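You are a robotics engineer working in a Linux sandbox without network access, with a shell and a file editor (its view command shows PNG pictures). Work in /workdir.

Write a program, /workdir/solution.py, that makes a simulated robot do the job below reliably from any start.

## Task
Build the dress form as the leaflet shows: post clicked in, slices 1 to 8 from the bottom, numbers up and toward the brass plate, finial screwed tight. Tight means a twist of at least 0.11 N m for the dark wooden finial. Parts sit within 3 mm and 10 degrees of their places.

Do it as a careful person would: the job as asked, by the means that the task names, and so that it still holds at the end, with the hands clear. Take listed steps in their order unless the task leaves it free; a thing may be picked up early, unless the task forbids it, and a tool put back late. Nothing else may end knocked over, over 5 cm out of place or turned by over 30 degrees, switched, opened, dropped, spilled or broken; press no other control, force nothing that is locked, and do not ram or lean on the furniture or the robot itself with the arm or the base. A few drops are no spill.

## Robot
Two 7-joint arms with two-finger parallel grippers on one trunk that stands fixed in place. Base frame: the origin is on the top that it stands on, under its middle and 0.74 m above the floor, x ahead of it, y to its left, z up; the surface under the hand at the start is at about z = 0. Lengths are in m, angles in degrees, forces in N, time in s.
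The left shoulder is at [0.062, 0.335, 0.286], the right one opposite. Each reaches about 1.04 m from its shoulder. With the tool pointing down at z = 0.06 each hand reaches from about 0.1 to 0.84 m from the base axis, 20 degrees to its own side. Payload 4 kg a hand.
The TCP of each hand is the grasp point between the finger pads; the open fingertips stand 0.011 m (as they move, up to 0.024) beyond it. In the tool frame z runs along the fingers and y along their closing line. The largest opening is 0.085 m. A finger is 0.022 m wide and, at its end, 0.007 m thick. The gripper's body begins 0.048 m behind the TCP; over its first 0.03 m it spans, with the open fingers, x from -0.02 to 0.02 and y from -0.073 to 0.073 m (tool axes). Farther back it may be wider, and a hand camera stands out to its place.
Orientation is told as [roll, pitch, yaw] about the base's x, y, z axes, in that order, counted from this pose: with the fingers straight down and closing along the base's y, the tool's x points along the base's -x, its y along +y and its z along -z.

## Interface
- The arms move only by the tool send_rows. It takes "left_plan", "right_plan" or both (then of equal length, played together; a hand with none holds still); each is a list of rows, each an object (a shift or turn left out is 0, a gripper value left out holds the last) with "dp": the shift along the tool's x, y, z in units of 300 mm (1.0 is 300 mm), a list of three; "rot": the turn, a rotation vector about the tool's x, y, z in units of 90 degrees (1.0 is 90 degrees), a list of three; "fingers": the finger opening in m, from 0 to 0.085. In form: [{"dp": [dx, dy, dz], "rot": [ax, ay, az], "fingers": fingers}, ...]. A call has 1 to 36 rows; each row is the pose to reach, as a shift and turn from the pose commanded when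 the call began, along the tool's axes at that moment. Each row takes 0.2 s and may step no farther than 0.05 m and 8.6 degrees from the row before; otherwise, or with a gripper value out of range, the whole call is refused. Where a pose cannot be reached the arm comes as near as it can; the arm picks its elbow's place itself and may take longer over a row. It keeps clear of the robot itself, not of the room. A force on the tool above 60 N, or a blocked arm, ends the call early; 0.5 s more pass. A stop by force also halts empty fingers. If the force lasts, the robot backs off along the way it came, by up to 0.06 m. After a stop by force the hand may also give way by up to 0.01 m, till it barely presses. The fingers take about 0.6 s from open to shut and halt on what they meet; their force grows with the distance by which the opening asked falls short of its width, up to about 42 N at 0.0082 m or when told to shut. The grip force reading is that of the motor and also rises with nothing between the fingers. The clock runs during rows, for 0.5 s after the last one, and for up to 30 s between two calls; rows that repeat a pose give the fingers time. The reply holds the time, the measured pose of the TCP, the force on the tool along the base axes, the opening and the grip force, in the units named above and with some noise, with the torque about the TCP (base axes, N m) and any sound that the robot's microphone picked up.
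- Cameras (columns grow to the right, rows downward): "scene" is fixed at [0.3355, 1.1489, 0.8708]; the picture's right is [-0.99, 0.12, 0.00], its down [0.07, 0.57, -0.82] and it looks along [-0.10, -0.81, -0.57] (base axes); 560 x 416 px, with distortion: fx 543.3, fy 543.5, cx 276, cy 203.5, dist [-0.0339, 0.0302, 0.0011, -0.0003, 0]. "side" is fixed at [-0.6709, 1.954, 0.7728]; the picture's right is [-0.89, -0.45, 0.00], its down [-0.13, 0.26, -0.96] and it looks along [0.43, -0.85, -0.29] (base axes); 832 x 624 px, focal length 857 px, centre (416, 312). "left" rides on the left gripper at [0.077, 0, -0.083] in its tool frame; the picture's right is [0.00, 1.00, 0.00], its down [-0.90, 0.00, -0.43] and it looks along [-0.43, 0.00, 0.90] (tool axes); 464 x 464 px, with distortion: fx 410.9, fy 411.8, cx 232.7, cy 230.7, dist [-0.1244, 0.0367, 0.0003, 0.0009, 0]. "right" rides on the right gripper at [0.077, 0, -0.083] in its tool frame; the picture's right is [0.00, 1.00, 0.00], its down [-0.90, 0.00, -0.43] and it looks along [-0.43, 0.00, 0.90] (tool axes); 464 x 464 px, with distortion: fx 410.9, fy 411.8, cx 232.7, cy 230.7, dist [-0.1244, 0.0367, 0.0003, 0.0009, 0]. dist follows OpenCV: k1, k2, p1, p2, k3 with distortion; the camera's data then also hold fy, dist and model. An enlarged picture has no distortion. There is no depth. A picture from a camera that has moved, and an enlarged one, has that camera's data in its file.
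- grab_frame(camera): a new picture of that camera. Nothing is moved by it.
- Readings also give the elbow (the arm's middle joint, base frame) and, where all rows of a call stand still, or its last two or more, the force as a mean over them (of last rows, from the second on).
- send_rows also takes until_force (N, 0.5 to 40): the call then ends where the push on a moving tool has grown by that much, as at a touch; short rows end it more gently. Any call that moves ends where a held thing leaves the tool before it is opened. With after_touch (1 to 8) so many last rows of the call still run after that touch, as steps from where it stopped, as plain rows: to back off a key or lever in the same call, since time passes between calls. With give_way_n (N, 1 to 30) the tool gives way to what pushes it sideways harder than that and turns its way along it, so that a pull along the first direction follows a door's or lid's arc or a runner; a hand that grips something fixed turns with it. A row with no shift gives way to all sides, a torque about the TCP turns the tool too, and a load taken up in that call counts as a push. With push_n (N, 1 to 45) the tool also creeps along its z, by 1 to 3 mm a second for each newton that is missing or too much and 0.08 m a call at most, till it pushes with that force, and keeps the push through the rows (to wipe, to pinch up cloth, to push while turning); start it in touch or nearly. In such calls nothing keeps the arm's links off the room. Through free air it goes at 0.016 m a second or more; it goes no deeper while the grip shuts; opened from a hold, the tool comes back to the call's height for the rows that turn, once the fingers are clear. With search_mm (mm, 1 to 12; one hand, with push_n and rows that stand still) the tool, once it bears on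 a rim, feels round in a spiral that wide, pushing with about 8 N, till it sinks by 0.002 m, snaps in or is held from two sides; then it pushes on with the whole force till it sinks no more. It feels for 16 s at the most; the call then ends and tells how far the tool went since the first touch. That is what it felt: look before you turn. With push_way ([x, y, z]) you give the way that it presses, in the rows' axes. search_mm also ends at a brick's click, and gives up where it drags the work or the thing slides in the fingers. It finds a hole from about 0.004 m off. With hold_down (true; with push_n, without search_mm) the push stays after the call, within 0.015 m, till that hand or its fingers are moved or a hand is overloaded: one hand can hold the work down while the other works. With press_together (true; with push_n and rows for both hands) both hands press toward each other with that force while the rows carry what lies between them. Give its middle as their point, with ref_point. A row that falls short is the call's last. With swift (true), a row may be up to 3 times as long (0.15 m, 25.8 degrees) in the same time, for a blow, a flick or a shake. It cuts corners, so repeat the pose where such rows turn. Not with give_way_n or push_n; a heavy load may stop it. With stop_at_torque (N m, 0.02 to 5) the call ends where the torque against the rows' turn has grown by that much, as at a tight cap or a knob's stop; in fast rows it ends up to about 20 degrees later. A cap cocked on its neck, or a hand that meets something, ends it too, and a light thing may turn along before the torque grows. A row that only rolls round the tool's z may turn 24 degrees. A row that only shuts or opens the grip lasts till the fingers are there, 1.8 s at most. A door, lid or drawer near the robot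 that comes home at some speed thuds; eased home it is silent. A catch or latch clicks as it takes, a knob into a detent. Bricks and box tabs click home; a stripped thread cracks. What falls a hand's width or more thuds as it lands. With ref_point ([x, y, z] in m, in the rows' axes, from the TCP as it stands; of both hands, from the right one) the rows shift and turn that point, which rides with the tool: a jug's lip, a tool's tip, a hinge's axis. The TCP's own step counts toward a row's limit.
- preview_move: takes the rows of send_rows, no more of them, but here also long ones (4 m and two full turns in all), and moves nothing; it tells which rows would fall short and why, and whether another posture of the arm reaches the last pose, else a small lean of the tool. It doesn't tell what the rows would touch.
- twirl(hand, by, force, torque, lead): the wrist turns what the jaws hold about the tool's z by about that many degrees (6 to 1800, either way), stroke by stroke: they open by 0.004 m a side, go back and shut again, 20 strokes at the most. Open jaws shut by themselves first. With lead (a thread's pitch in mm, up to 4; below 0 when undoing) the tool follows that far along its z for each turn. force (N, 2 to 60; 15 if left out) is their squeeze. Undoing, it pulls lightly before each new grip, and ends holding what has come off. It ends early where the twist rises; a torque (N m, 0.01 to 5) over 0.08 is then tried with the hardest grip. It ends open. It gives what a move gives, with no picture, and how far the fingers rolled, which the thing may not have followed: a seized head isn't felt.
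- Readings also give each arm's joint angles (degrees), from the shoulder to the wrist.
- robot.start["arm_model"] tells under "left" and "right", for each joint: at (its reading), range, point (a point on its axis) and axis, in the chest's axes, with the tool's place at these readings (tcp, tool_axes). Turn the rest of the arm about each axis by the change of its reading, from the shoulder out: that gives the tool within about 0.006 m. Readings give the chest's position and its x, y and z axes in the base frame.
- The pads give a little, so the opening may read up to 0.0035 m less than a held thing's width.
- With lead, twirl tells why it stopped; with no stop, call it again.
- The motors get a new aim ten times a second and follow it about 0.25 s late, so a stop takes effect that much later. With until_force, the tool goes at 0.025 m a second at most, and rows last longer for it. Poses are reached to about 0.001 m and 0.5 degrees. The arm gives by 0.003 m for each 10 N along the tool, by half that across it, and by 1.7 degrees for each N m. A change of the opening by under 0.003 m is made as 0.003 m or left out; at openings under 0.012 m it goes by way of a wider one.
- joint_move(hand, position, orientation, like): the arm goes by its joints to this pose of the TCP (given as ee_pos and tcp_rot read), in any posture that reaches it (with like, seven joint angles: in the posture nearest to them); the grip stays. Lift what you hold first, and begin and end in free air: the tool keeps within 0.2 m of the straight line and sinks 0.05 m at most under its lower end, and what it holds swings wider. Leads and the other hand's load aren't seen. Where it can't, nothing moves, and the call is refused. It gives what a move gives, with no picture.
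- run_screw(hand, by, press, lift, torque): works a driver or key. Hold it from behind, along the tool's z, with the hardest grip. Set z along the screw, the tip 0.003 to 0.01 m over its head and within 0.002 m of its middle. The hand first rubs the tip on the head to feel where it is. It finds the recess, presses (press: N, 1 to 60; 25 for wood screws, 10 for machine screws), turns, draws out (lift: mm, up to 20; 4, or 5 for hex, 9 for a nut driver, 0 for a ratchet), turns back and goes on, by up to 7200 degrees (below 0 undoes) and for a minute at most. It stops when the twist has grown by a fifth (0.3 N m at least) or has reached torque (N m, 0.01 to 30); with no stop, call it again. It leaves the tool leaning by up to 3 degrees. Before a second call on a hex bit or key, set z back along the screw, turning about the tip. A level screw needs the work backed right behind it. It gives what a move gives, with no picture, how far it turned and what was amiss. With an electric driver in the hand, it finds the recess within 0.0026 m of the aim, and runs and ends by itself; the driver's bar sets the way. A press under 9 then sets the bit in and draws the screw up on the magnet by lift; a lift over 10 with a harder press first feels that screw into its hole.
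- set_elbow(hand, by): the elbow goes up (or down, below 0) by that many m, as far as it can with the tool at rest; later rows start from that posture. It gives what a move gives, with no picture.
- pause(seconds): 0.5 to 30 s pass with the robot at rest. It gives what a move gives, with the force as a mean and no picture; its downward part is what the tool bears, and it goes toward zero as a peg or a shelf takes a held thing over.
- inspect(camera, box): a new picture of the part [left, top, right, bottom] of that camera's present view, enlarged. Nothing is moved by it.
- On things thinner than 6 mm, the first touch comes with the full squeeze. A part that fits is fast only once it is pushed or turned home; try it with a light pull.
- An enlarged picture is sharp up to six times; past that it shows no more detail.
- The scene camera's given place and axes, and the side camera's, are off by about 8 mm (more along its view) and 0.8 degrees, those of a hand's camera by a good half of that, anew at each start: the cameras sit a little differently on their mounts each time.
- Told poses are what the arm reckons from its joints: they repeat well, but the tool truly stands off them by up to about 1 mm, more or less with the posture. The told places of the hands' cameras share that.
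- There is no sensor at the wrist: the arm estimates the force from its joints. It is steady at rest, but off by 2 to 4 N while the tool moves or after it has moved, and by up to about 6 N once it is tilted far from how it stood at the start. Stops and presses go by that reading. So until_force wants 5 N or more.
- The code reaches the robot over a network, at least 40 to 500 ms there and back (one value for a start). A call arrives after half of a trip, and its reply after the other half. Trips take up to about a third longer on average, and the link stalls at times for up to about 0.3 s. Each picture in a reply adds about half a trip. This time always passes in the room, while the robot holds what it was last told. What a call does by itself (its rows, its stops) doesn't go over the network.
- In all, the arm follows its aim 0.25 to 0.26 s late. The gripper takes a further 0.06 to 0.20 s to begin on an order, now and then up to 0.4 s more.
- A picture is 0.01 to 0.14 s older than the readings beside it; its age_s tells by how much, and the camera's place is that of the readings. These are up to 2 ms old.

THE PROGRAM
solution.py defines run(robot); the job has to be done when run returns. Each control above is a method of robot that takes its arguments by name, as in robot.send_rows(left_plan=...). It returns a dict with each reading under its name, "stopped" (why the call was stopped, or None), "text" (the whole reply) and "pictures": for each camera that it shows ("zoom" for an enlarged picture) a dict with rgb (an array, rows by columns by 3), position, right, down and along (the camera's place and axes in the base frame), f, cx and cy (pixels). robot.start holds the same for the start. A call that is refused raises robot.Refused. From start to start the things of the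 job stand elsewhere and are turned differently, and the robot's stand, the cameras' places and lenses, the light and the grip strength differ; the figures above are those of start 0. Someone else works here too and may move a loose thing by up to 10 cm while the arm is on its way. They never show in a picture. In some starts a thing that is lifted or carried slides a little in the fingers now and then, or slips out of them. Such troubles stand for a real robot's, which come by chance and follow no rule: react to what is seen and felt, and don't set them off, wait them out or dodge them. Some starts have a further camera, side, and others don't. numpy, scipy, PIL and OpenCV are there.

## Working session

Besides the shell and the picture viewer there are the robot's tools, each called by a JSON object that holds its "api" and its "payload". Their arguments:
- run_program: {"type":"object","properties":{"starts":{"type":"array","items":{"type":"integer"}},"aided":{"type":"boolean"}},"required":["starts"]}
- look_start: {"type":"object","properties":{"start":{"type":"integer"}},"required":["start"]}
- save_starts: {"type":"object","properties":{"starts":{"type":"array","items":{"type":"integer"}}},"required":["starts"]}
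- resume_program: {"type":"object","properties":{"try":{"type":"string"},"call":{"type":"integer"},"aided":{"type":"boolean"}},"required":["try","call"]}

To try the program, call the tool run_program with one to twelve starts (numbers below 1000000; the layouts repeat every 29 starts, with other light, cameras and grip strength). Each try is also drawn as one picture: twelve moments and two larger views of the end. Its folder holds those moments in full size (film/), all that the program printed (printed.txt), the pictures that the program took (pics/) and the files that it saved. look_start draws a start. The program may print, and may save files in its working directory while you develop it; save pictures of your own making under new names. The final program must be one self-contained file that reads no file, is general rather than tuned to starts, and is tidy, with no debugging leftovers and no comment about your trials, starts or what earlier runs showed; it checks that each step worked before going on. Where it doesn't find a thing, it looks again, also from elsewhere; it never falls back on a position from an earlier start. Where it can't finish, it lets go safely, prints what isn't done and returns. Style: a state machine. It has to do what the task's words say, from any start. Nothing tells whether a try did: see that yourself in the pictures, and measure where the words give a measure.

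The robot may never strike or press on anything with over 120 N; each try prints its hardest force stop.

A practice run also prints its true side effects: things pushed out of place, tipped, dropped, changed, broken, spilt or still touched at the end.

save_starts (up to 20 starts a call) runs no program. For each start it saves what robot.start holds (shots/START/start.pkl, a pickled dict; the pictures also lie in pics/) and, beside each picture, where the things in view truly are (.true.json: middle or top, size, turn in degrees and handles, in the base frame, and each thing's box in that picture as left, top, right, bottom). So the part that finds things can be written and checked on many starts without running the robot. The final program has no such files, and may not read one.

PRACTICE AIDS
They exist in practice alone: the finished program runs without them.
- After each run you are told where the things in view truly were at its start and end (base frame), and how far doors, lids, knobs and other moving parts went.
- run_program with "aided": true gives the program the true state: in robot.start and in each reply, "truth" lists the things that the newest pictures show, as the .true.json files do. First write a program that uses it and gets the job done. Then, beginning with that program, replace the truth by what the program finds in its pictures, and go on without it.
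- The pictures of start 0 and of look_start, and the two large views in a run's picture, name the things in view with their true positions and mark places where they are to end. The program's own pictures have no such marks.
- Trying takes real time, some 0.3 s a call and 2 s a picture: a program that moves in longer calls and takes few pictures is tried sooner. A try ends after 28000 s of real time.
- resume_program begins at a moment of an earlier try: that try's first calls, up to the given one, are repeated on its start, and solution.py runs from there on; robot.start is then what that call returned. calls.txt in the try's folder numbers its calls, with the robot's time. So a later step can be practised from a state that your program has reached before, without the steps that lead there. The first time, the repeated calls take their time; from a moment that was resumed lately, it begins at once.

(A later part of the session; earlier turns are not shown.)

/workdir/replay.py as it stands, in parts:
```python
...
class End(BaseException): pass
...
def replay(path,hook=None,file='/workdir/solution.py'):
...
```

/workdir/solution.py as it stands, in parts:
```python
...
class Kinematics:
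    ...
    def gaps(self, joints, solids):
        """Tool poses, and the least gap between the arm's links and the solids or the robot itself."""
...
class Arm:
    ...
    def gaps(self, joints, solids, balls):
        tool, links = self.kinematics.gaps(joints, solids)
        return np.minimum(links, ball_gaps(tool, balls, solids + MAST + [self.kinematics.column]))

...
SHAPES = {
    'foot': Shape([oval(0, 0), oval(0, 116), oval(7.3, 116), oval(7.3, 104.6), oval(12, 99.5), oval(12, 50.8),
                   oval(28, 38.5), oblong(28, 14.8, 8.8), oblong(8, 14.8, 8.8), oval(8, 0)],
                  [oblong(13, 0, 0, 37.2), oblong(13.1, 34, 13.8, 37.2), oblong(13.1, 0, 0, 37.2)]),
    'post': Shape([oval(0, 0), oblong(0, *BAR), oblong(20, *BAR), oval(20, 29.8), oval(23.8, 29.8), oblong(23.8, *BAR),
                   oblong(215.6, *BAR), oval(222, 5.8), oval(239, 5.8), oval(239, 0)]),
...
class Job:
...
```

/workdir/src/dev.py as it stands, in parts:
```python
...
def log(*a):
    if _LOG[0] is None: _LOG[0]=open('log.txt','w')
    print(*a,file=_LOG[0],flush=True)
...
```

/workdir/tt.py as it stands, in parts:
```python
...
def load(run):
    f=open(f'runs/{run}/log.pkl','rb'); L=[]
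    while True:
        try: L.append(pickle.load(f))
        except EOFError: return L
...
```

```bash
cd /workdir && cat replay.py t12.py; cat world.py; sed -n 30,145p src/a_geometry.py
```

```text
"""Replay a run's logged replies through a solution file."""
import mock, runpy, sys, os, numpy as np, cv2, types
class End(BaseException): pass
class Replay:
    class Refused(Exception): pass
        s.L=[e for e in mock.load(path+'/log.pkl') if e[0]!='note']; s.start=s.L[0][2]; s.i=0
    def __getattr__(s,name):
        def call(**k):
            s.i+=1
            if s.i>=len(s.L): raise End('log ended')
            n,kk,r=s.L[s.i]
            if n=='refused': raise s.Refused(r['text'])
            if n!=name: raise End(f'call {s.i}: {name} but log has {n}')
            if n=='inspect' and np.ndim(r['pictures']['zoom']['rgb'])<3: r['pictures']['zoom']['rgb']=cv2.imdecode(r['pictures']['zoom']['rgb'],1)
            return r
        return call
def replay(path,hook=None,file='/workdir/solution.py'):
    G=runpy.run_path(file); g=G['run'].__globals__; R=Replay(os.path.abspath(path)); os.chdir('/tmp'); keep={'pics':[]}
    init=g['Crew'].__init__
    def ci(s,*a): init(s,*a); keep['crew']=s
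    g['Crew'].__init__=ci
    pi=g['Picture'].__init__
    def pin(s,data,*a): pi(s,data,*a); s.raw=np.asarray(data['rgb']); s.n=len(keep['pics']); keep['pics'].append(s)
    g['Picture'].__init__=pin
    if hook: hook(g)
    try: G['run'](R)
    except End as e: print(e)
    os.chdir('/workdir'); return g,keep['crew'],keep['pics']
import replay,sys,world,mock,numpy as np,time,cv2,lab
st=int(sys.argv[2])
def hook(g):
    rec=g['recognise']
    def r(*a):
        t=time.time(); o=rec(*a); print('  rec',o[1],round(o[0],2),'m',round(o[2].match,2),len(a[1]),'t',round(time.time()-t,1)); return o
    g['recognise']=r
g,crew,P=replay.replay(f'runs/{sys.argv[1]}_start{st}',hook); T=world.names(mock.truth(st)); out=[]
for n,b in crew.table.loose.items():
    if n in T: out.append(f"{n} {np.round((b.middle-T[n]['centre'])*1000,1)} t{b.tilt:.0f}/{T[n]['tilt']} y{(g['heading'](b.pose[:3,0])-T[n]['yaw']+180)%360-180:.0f}")
    else: out.append(f'{n} {b.pose[:3,3]} m{b.match:.2f} t{b.tilt:.0f}')
print('; '.join(out)); print('clutter',[(c.frame[:3,3].round(3).tolist(),round(c.half[0],3)) for c in crew.table.clutter],'boards',len(crew.table.boards))
W=[p for p in P if p.focal<400]; 
lab.sheet([lab.draw(p,crew.table.bodies()) for p in W[-4:]],f'my/s{st}.png',cols=2,gain=1,size=700)
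"""A drawn stand-in for the room: my own shapes, flat shading, crude grip and seat rules. For finding logic bugs."""
import mock, numpy as np, cv2, types, sys, runpy, os, time, traceback
def names(T):
    foot=[x for x in T if 'foot' in x['name']][0]; out={}
    for t in T:
        n=t['name']
        if 'slice' in n:
            key=(round(t['size'][0]*1000),round(t['size'][1]*1000))
            n=('slice 2' if t['centre'][1]>foot['centre'][1] else 'slice 1') if key==(90,58) else 'slice %d'%{(80,52):3,(66,46):4,(78,56):5,(82,56):6,(92,54):7,(92,44):8}[key]
        else:
            for w in ('foot','sleeve','neck disc','neck','metal post','finial board','post board','finial','leaflet'):
                if w in n: n={'neck disc':'disc','metal post':'post'}.get(w,w); break
        out[n]=t
    return out
COL={'foot':(22,22,24),'post':(95,95,98),'sleeve':(62,36,29),'finial':(62,36,29),'disc':(135,105,40),'pale':(150,112,72),'board':(58,92,72),'table':(150,148,145)}
class World(mock.Mock):
    def __init__(s,G,start,render=True):
        super().__init__(G,start); g=s.g=types.SimpleNamespace(**G); T=names(s.start['truth']); s.rng=np.random.default_rng(start); s.render=render
        s.B={}; s.fixed=[]; s.held={h:None for h in s.K}; s.built=[]; s.worst={}; s.turns=0
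        def box(frame,l,w,h): return g.Body(g.Shape([g.oval(0,0),g.oblong(0,l,w),g.oblong(h,l,w),g.oval(h,0)]),frame)
        bs=[T.get('finial board'),T.get('post board')]
        c=[None if b is None else np.array(b['centre']) for b in bs]
        if c[0] is None: c[0]=c[1]-(0,.45,0)
        if c[1] is None: c[1]=c[0]+(0,.45,0)
        s.boards=[box(g.pose(place=(*x[:2],0)),260,260,8) for x in c]
        s.holder=g.Body(g.SHAPES['holder'],g.pose(g.turn(g.Z,-90),(c[1][0]+.092,c[1][1]+.06,.008)))
        s.pegs=[g.Body(g.tube(9,5,0),g.pose(place=(c[0][0]+.09,c[0][1]+dy,.008))) for dy in (-.03,.09)]
        L=T.get('leaflet',{'yaw':-90,'centre':[c[0][0]+.265,c[0][1]+.225]}); s.leaf=g.pose(g.turn(g.Z,L['yaw']+90)@g.axes_along((-.863,0,.505),g.Z),(L['centre'][0]-.099,L['centre'][1],0))
        s.leafsolid=g.Solid(s.leaf@g.pose(place=(.15,0,-.1)),(.15,.21,.1))
        s.tex=cv2.resize(cv2.GaussianBlur((s.rng.random((42,30))>.6).astype('f4'),(0,0),.3),(600,840),interpolation=cv2.INTER_NEAREST)
        for n,t in T.items():
            if n in g.SHAPES and t['tilt']<=1: s.B[n]=g.resting(g.SHAPES[n],g.turn(g.Z,t['yaw']),np.array(t['centre']),t['foot_top_z'][0])
        for n,t in T.items():
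            if n in g.SHAPES and t['tilt']>1:
                sh=g.SHAPES[n]; opts=[]
                for k in (np.arange(0,360,90) if n=='post' else np.arange(0,360,15)):
                    A=g.turn(g.direction(t['yaw']+k),t['tilt'])@g.turn(g.Z,t['yaw'])
                    b=g.Body(sh,g.pose(A,np.array(t['centre'])-A@sh.middle))
                    d=g.distances(g.apply(b.pose,sh.points),[x for o in [*s.B.values(),*s.boards,s.holder] for x in o.solids]+[s.leafsolid])
                    opts.append((np.minimum(d,0).sum(),len(opts),b))
                s.B[n]=max(opts)[2]
        s.mount={h:g.inverse(s.T[h])@g.told_frame(s.start['pictures'][h]) for h in s.K}
        s.err={h:g.pose(g.from_rotation_vector(s.rng.normal(size=3)*.2),s.rng.normal(size=3)*.003) for h in s.K}
    def things(s): return [(b,'board') for b in s.boards]+[(b,'pale') for b in [s.holder,*s.pegs]]+[(b,n) for n,b in s.B.items()]
    def inspect(s,camera,box):
        g=s.g; told=s.T[camera]@s.mount[camera]; C=told@s.err[camera]; k=464/(box[2]-box[0])
        if k<1.01: f,cx,cy=381.3,233.3,230.7
        else:
            mid=(np.array(box[:2])+box[2:])/2-(232.7,230.7); f=400*k; cx,cy=231.5-mid/411*(1+.124*(mid@mid)/411**2)*f
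        data=dict(position=told[:3,3],right=told[:3,0],down=told[:3,1],along=told[:3,2],f=f,cx=cx,cy=cy,rgb=np.zeros((464,464,3),'u1'))
        s.t+=.3
        if s.render: data['rgb']=s.draw(C,f,cx,cy,camera)
        return {'pictures':{'zoom':data},'text':''}
    def draw(s,C,f,cx,cy,camera):
        g=s.g; N=464; u,v=np.meshgrid((np.arange(N)-cx)/f,(np.arange(N)-cy)/f); D=np.stack([u,v,np.ones_like(u)],2); W=D@C[:3,:3].T; eye=C[:3,3]
        depth=np.where(W[...,2]<-1e-3,eye[2]/np.maximum(-W[...,2],1e-3),9); img=np.zeros((N,N,3),'f4')+COL['table']
        iv=g.inverse(s.leaf); e=g.apply(iv,eye); w=W@iv[:3,:3].T; t=-e[2]/np.where(np.abs(w[...,2])<1e-6,1e-6,w[...,2]); p=e+w*t[...,None]
        m=(t>0)&(t<depth)&(p[...,0]>0)&(p[...,0]<.3)&(np.abs(p[...,1])<.21)
        img[m]=(165-130*s.tex[((p[m,1]+.21)*1999).astype(int),(p[m,0]*1999).astype(int)])[:,None]; depth[m]=t[m]
        light=g.unit(np.array([.3,.4,.85]))
        for b,n in s.things():
            rel=g.inverse(C)@b.pose; Q=g.apply(rel,b.shape.quads); Nn=b.shape.normals@rel[:3,:3].T; off=(Q[:,0]*Nn).sum(1)
            px=Q[...,:2]/np.maximum(Q[...,2:],.005)*f+(cx,cy); lo=np.clip(np.floor(px.min(1)),0,N).astype(int); hi=np.clip(np.ceil(px.max(1))+1,0,N).astype(int)
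            wn=b.shape.normals@b.pose[:3,:3].T; shade=.72+.3*(wn@light)
            inner=((b.shape.quads.mean(1)[:,:2]*b.shape.normals[:,:2]).sum(1)<-1e-4); shade[inner]*=.45
            for i in np.flatnonzero((off<-1e-9)&(hi>lo).all(1)&(Q[...,2].min(1)>.005)):
                (a,c),(a2,c2)=lo[i],hi[i]; mk=np.zeros((c2-c,a2-a),'u1'); cv2.fillConvexPoly(mk,np.int32(np.round((px[i]-lo[i])*16)),1,shift=4)
                d=D[c:c2,a:a2]; z=np.clip(off[i]/np.minimum(d@Nn[i],-1e-6),Q[i,:,2].min(),Q[i,:,2].max()); m=(mk>0)&(z<depth[c:c2,a:a2])
                col=np.array(COL.get(n,COL['pale']),'f4')*shade[i]
                if n=='foot' and abs(b.shape.quads[i,:,2].mean()-.01305)<2e-4: col=np.array(COL['disc'],'f4')
                depth[c:c2,a:a2][m]=z[m]; img[c:c2,a:a2][m]=col
                if n.startswith('slice') and b.shape.normals[i,2]>.99:
                    loc=g.apply(g.inverse(rel),d[m]*z[m][:,None])*1000; sz=.68 if n[-1]=='8' else 1
                    ix=np.floor(loc[:,0]/sz+4).astype(int); iy=np.floor((-loc[:,1]-6.1)/sz).astype(int); ok=(ix>=0)&(ix<8)&(iy>=0)&(iy<13)
                    ink=np.zeros(len(ix)); ink[ok]=g.DIGITS[int(n[-1])-1][iy[ok],ix[ok]]; img[c:c2,a:a2][m]=col*(1-.8*ink[:,None])
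        B=g.hand_balls(s.w[camera]); L=g.apply(g.inverse(C)@s.T[camera],B[:,:3])
        for p,r in zip(L,B[:,3]):
            if p[2]>2*r:
                mk=cv2.circle(np.zeros((N,N),'u1'),np.int32(p[:2]/p[2]*f+(cx,cy)),int(f*r/p[2]),1,-1); img[(mk>0)&(depth>p[2])]=28
        return np.clip(cv2.GaussianBlur(img,(0,0),.8)+s.rng.normal(size=img.shape)*1.5,0,255).astype('u1')
    def support(s,n):
        """How far the held part may still sink."""
        g=s.g; b=s.B[n]; foot=s.B['foot'].pose
        if b.tilt<6 and np.linalg.norm((b.pose-foot)[:2,3])<.012:
            on=np.linalg.norm((b.pose-foot)[:2,3])<.002
            if n=='post': return b.pose[2,3]-(.008 if on else .028)
            if not on and b.pose[2,3]>.244: return b.pose[2,3]-.247
            return b.pose[2,3]-(.246-.001*s.turns/360 if n=='finial' else g.SEATS[n])
        P=g.apply(b.pose,b.shape.points); return g.distances(P,[x for o in s.boards for x in o.solids]+[g.barrier((0,0,0),g.Z)]).min()
    def fingers(s,h,w):
        g=s.g
        if s.held[h]:
            n,_,hw=s.held[h]
            if w<=hw: return
            s.held[h]=None; b=s.B[n]; foot=s.B['foot'].pose
            if b.tilt<6 and np.linalg.norm((b.pose-foot)[:2,3])<.003:
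                yaw=g.heading((g.inverse(foot)@b.pose)[:3,0]); z=b.pose[2,3]-s.support(n)
                b.pose=foot@g.pose(g.turn(g.Z,yaw if n in g.ROUND else 180*round(yaw/180)),(0,0,z))
                if n not in s.built: s.built.append(n)
                if n.startswith('slice') and abs(yaw)>5: print('   WRONG YAW',n,yaw)
            else:
                A=b.pose[:3,:3]
                if min(b.tilt,180-b.tilt)<(25 if n!='post' else 0): A=g.axes_along(g.Z*np.sign(A[2,2]),A[:,0])
                b.pose=g.pose(A,b.middle-A@b.shape.middle); b.pose[2,3]-=s.support(n)
        elif w<s.w[h]:
            for n,b in s.B.items():
                P=g.apply(g.inverse(s.T[h])@b.pose,g.surface(b.shape) if hasattr(g,'surface') else b.shape.points); P=P[(np.abs(P[:,0])<.011)&(np.abs(P[:,2]-.004)<.019)&(np.abs(P[:,1])<s.w[h]/2+.001)]
                if len(P) and np.ptp(P[:,1])>w:
                    b.pose=g.shifted(b.pose,-s.T[h][:3,1]*(P[:,1].max()+P[:,1].min())/2); s.w[h]=np.ptp(P[:,1]); s.held[h]=(n,g.inverse(s.T[h])@b.pose,s.w[h]); return
        s.w[h]=w
    def moved(s,h):
        g=s.g; n=None
        if s.held[h]: n=s.held[h][0]; s.B[n].pose=s.T[h]@s.held[h][1]
        B=g.hand_balls(s.w[h]); P=g.apply(s.T[h],B[:,:3])
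        for b,m in s.things():
            if m!=n and np.linalg.norm(b.middle-s.T[h][:3,3])<.4:
                gap=(g.distances(P,b.solids)-B[:,3]).min()
                if gap<-.0015 and gap<s.worst.get(m,(0,))[0]: s.worst[m]=(round(gap,4),round(s.t))
    def reply(s,text='',stopped=None):
        r=super().reply(text); r['stopped']=stopped
        for h in s.K: r[h+'_grasp_force']=30 if s.held[h] else 0
        return r
    def joint_move(s,hand,**k):
        super().joint_move(hand,**k); s.moved(hand); return s.reply()
    def send_rows(s,left_plan=None,right_plan=None,until_force=None,push_n=None,**k):
        g=s.g; h='left' if left_plan else 'right'; T0=s.T[h]; s.t+=.5
        for row in left_plan or right_plan:
            T=T0@g.pose(g.from_rotation_vector(np.array(row.get('rot',[0,0,0]))*90),np.array(row.get('dp',[0,0,0]))*0.3)
            if push_n: T=g.shifted(T,(0,0,-.03))
            stop=None
            if s.held[h] and T[2,3]<s.T[h][2,3]-1e-4:
                room=s.support(s.held[h][0]); drop=s.T[h][2,3]-T[2,3]
                if drop>room and room>-.002: T=g.between(s.T[h],T,max(room,0)/drop); stop='touch'
            q,ok=s.ik(h,T,s.q[h]); s.t+=0.2
            if not ok: return s.reply('out of reach')
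            s.q[h]=q; s.T[h]=T; s.moved(h)
            if stop and (until_force or push_n): return s.reply('heard: snap' if push_n else '',None if push_n else stop)
            if 'fingers' in row: s.fingers(h,row['fingers'])
        return s.reply()
    def pause(s,seconds): s.t+=seconds; return s.reply()
    def twirl(s,hand,by,**k):
        s.turns=min(s.turns+by,2900); s.B['finial'].pose[2,3]=.246-s.turns/360000; s.held[hand]=None; s.w[hand]=.036
        if 'finial' not in s.built: s.built.append('finial')
        return s.reply('It ended: the twist rose to 0.15 N m' if s.turns>=2900 else '')
if __name__=='__main__':
    G=runpy.run_path('/workdir/solution.py'); os.makedirs(f'/tmp/w{sys.argv[1]}',exist_ok=True); os.chdir(f'/tmp/w{sys.argv[1]}')
    for st in sys.argv[1:]:
        m=World(G,int(st)); t0=time.time()
        def survey(crew,arm,point,az,m=m):
            t=crew.table; crew.look_from(arm,np.append(point[:2],0),.55)
            t.boards=[G['Solid'](b.pose,(.13,.13,.008)) for b in m.boards]; t.clutter=[x for p in m.pegs for x in p.solids]
            t.loose={n:G['Body'](b.shape,G['shifted'](b.pose,m.rng.normal(size=3)*(.001,.001,0))) for n,b in [*m.B.items(),('holder',m.holder)] if n!='foot' and n not in t.built}
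        if not os.environ.get('FULL'): G['Crew'].survey=survey
        try: G['run'](m)
        except Exception: print(''.join(traceback.format_exc().splitlines(True)[-7:]))
        print(st,'t',round(m.t),'cpu',round(time.time()-t0),'built',len(m.built),m.worst,flush=True)

class Refusal(Trouble):
    """The robot refused a call; it has not moved."""


def unit(v):
    return v / np.maximum(np.linalg.norm(v, axis=-1, keepdims=True), 1e-12)


def turn(axis, degrees):
    """Rotation matrices about an axis, for one angle or an array of them."""
    angle = np.radians(degrees)[..., None, None]
    cross = np.cross(np.eye(3), axis)
    return np.eye(3) + np.sin(angle) * cross + (1 - np.cos(angle)) * (cross @ cross)


def pose(axes=np.eye(3), place=(0, 0, 0)):
    result = np.eye(4)
    result[:3, :3], result[:3, 3] = axes, place
    return result


def shifted(frame, by):
    return pose(place=by) @ frame


def inverse(frame):
    return pose(frame[:3, :3].T, -frame[:3, :3].T @ frame[:3, 3])


def apply(frame, points):
    return np.asarray(points, float) @ frame[:3, :3].T + frame[:3, 3]


def rotation_vector(axes):
    return Rotation.from_matrix(axes).as_rotvec(degrees=True)


def from_rotation_vector(vector):
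    return Rotation.from_rotvec(vector, degrees=True).as_matrix()


def angle_between(a, b):
    return float(np.degrees(np.arccos(np.clip(unit(a) @ unit(b), -1, 1))))


def heading(vector):
    return float(np.degrees(np.arctan2(vector[1], vector[0])))


def direction(degrees):
    return turn(Z, degrees) @ X


def meeting_point(eyes, rays, near):
    """The point nearest to all the rays; where they leave it open, the one near the given point."""
    across = [np.eye(3) - np.outer(ray, ray) for ray in rays] + [0.02 * np.eye(3)]
    return np.linalg.solve(sum(across), sum(a @ eye for a, eye in zip(across, [*eyes, near])))


def axes_along(z, x_hint=X):
    """Axes with the given z, and x as near to the hint as it can be."""
    z = unit(np.asarray(z, float))
    if abs(z @ unit(x_hint)) > 0.999:
        x_hint = np.roll(x_hint, 1)
    y = unit(np.cross(z, x_hint))
    return np.column_stack([np.cross(y, z), y, z])


def hand_axes(azimuth, lean):
    """Tool axes with the wrist leaning toward the azimuth; a positive lean brings the camera over the fingers."""
    return turn(Z, azimuth) @ turn(Y, lean) @ TOOL_DOWN


def between(start, end, share):
    """The pose at that share of the straight way between two poses."""
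    swing = rotation_vector(start[:3, :3].T @ end[:3, :3])
    place = start[:3, 3] + share * (end[:3, 3] - start[:3, 3])
    return pose(start[:3, :3] @ from_rotation_vector(share * swing), place)


@dataclass
class Solid:
    """A box about the origin of its frame; rounding its upright edges makes it a cylinder or an oval."""
    frame: np.ndarray
    half: tuple
    rounding: float = 0.0


def distances(points, solids):
    """The distance of each point from the nearest of the solids, negative inside; at most FAR."""
    flat = points.reshape(-1, 3)
    nearest = np.full(len(flat), FAR)
    for solid in solids:
        out = np.abs(flat @ solid.frame[:3, :3] - solid.frame[:3, 3] @ solid.frame[:3, :3]) - solid.half
        close = np.flatnonzero((out[:, 0] < nearest) & (out[:, 1] < nearest) & (out[:, 2] < nearest))
        a, b, up = out[close, 0] + solid.rounding, out[close, 1] + solid.rounding, out[close, 2]
        side = np.hypot(np.maximum(a, 0), np.maximum(b, 0)) + np.minimum(np.maximum(a, b), 0) - solid.rounding
        gap = np.hypot(np.maximum(side, 0), np.maximum(up, 0)) + np.minimum(np.maximum(side, up), 0)
        nearest[close] = np.minimum(nearest[close], gap)
    return nearest.reshape(points.shape[:-1])


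def rod(start, end, radius):
    start, end = np.asarray(start, float), np.asarray(end, float)
    length = np.linalg.norm(end - start)
    return Solid(pose(axes_along(end - start), (start + end) / 2), (radius, radius, length / 2), radius)


def barrier(point, normal):
    """Everything behind a plane."""
    normal = np.asarray(normal, float)
    return Solid(pose(axes_along(normal), np.asarray(point) - 2 * normal), (4, 4, 2))
```

```bash
cd /workdir && export OMP_NUM_THREADS=1 OPENBLAS_NUM_THREADS=1 && cat >> src/dev.py <<'E'
import io
class _Pickler(pickle.Pickler):
    def persistent_id(s, o):
        if isinstance(o, Shape): return ('shape', next((n for n, x in SHAPES.items() if x is o), 'post'))
        if isinstance(o, type) and globals().get(o.__name__) is o and o.__module__ == Job.__module__: return ('class', o.__name__)
        if isinstance(o, Spy): return ('robot', 0)
        if isinstance(o, np.ndarray) and o.ndim == 3 and o.size > 100000: return ('zeros', o.shape)
def snapshot(job, state):
    b = io.BytesIO(); _Pickler(b).dump(job); spy = job.crew.left.link.robot
    log('STATE', state.__name__, job.name, spy.n)
    with open('snaps.pkl', 'ab') as f: pickle.dump((spy.n, state.__name__, job.name, b.getvalue()), f)
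def snapshots(run):
    f, out = open(f'/workdir/runs/{run}/snaps.pkl', 'rb'), []
    while True:
        try: out.append(pickle.load(f))
        except EOFError: return out
def restore(run, call, robot=None, state=None):
    class U(pickle.Unpickler):
        def persistent_load(s, p): return {'shape': lambda: SHAPES[p[1]], 'class': lambda: globals()[p[1]], 'robot': lambda: robot, 'zeros': lambda: np.zeros(p[1], np.uint8)}[p[0]]()
    n, name, _, data = next(e for e in snapshots(run) if e[0] == call and state in (None, e[1]))
    if robot: robot.n = call
    job = U(io.BytesIO(data)).load()
    return job, getattr(job, name)
E
cat > t17.py <<'E'
import replay,numpy as np,pickle
cases=[]
def hook(g):
    r=g['Arm'].route
    def route(s,goal,solids):
        o=r(s,goal,solids)
        if o is None: cases.append((s,s.joints,s.balls,goal,solids))
        if len(cases)>2: raise replay.End('x')
        return o
    g['Arm'].route=route
g,crew,P=replay.replay('runs/014_start9',hook,'/workdir/runs/014_start9/solution.py')
for arm,q,balls,goal,solids in cases:
    print(q,goal.round(), arm.gaps(np.array([q,goal]),solids,balls), arm.kinematics.gaps(q[None],solids)[1], arm.gaps(np.linspace(q,goal,15),solids,balls).round(3))
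pickle.dump([(q,balls,goal,[(x.frame,x.half,x.rounding) for x in solids]) for _,q,balls,goal,solids in cases],open('/tmp/case9.pkl','wb'))
E
time python3 t17.py; grep -c . runs/014_start9/calls.txt; tail -3 runs/014_start9/log.txt | cut -c1-80; sed -n 108,112p runs/014_start9/calls.txt
```

```text
x
[ 62.3  36.6 -24.6 120.4 108.6  35.1  48.6] [-70. -26.  -0.  83. -51.  95.  52.] [0.0294 0.0871] [0.0581] [0.029 0.051 0.09  0.09  0.09  0.09  0.09  0.09  0.09  0.09  0.09  0.09  0.09  0.09  0.087]
[ 62.3  36.6 -24.6 120.4 108.6  35.1  48.6] [-50. -27.   5.  83. -40.  86.  43.] [0.0294 0.09  ] [0.0581] [0.029 0.041 0.09  0.09  0.09  0.09  0.09  0.09  0.09  0.09  0.09  0.09  0.09  0.09  0.09 ]
[ 62.3  36.6 -24.6 120.4 108.6  35.1  48.6] [-31. -28.   9.  83. -29.  80.  34.] [0.0294 0.09  ] [0.0581] [0.029 0.033 0.09  0.09  0.09  0.09  0.09  0.09  0.09  0.09  0.09  0.09  0.09  0.09  0.09 ]
131
PLAN slice 1 right lean 55 cost 143 rest None [ 7.7956  1.     20.5578] 0.074
   131 send_ r 307.5 [0.3401, -0.594, 0.66] [0.1, 55.2, 180.0] F [-0.5, 0.8, 1.5
TROUBLE slice 1 no clear way for the left arm
108 228.2 s send_rows
109 228.4 s inspect
110 231.8 s joint_move
111 234.9 s joint_move
112 235.1 s inspect
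real	1m28.126s
user	1m27.952s
sys	0m1.270s
```

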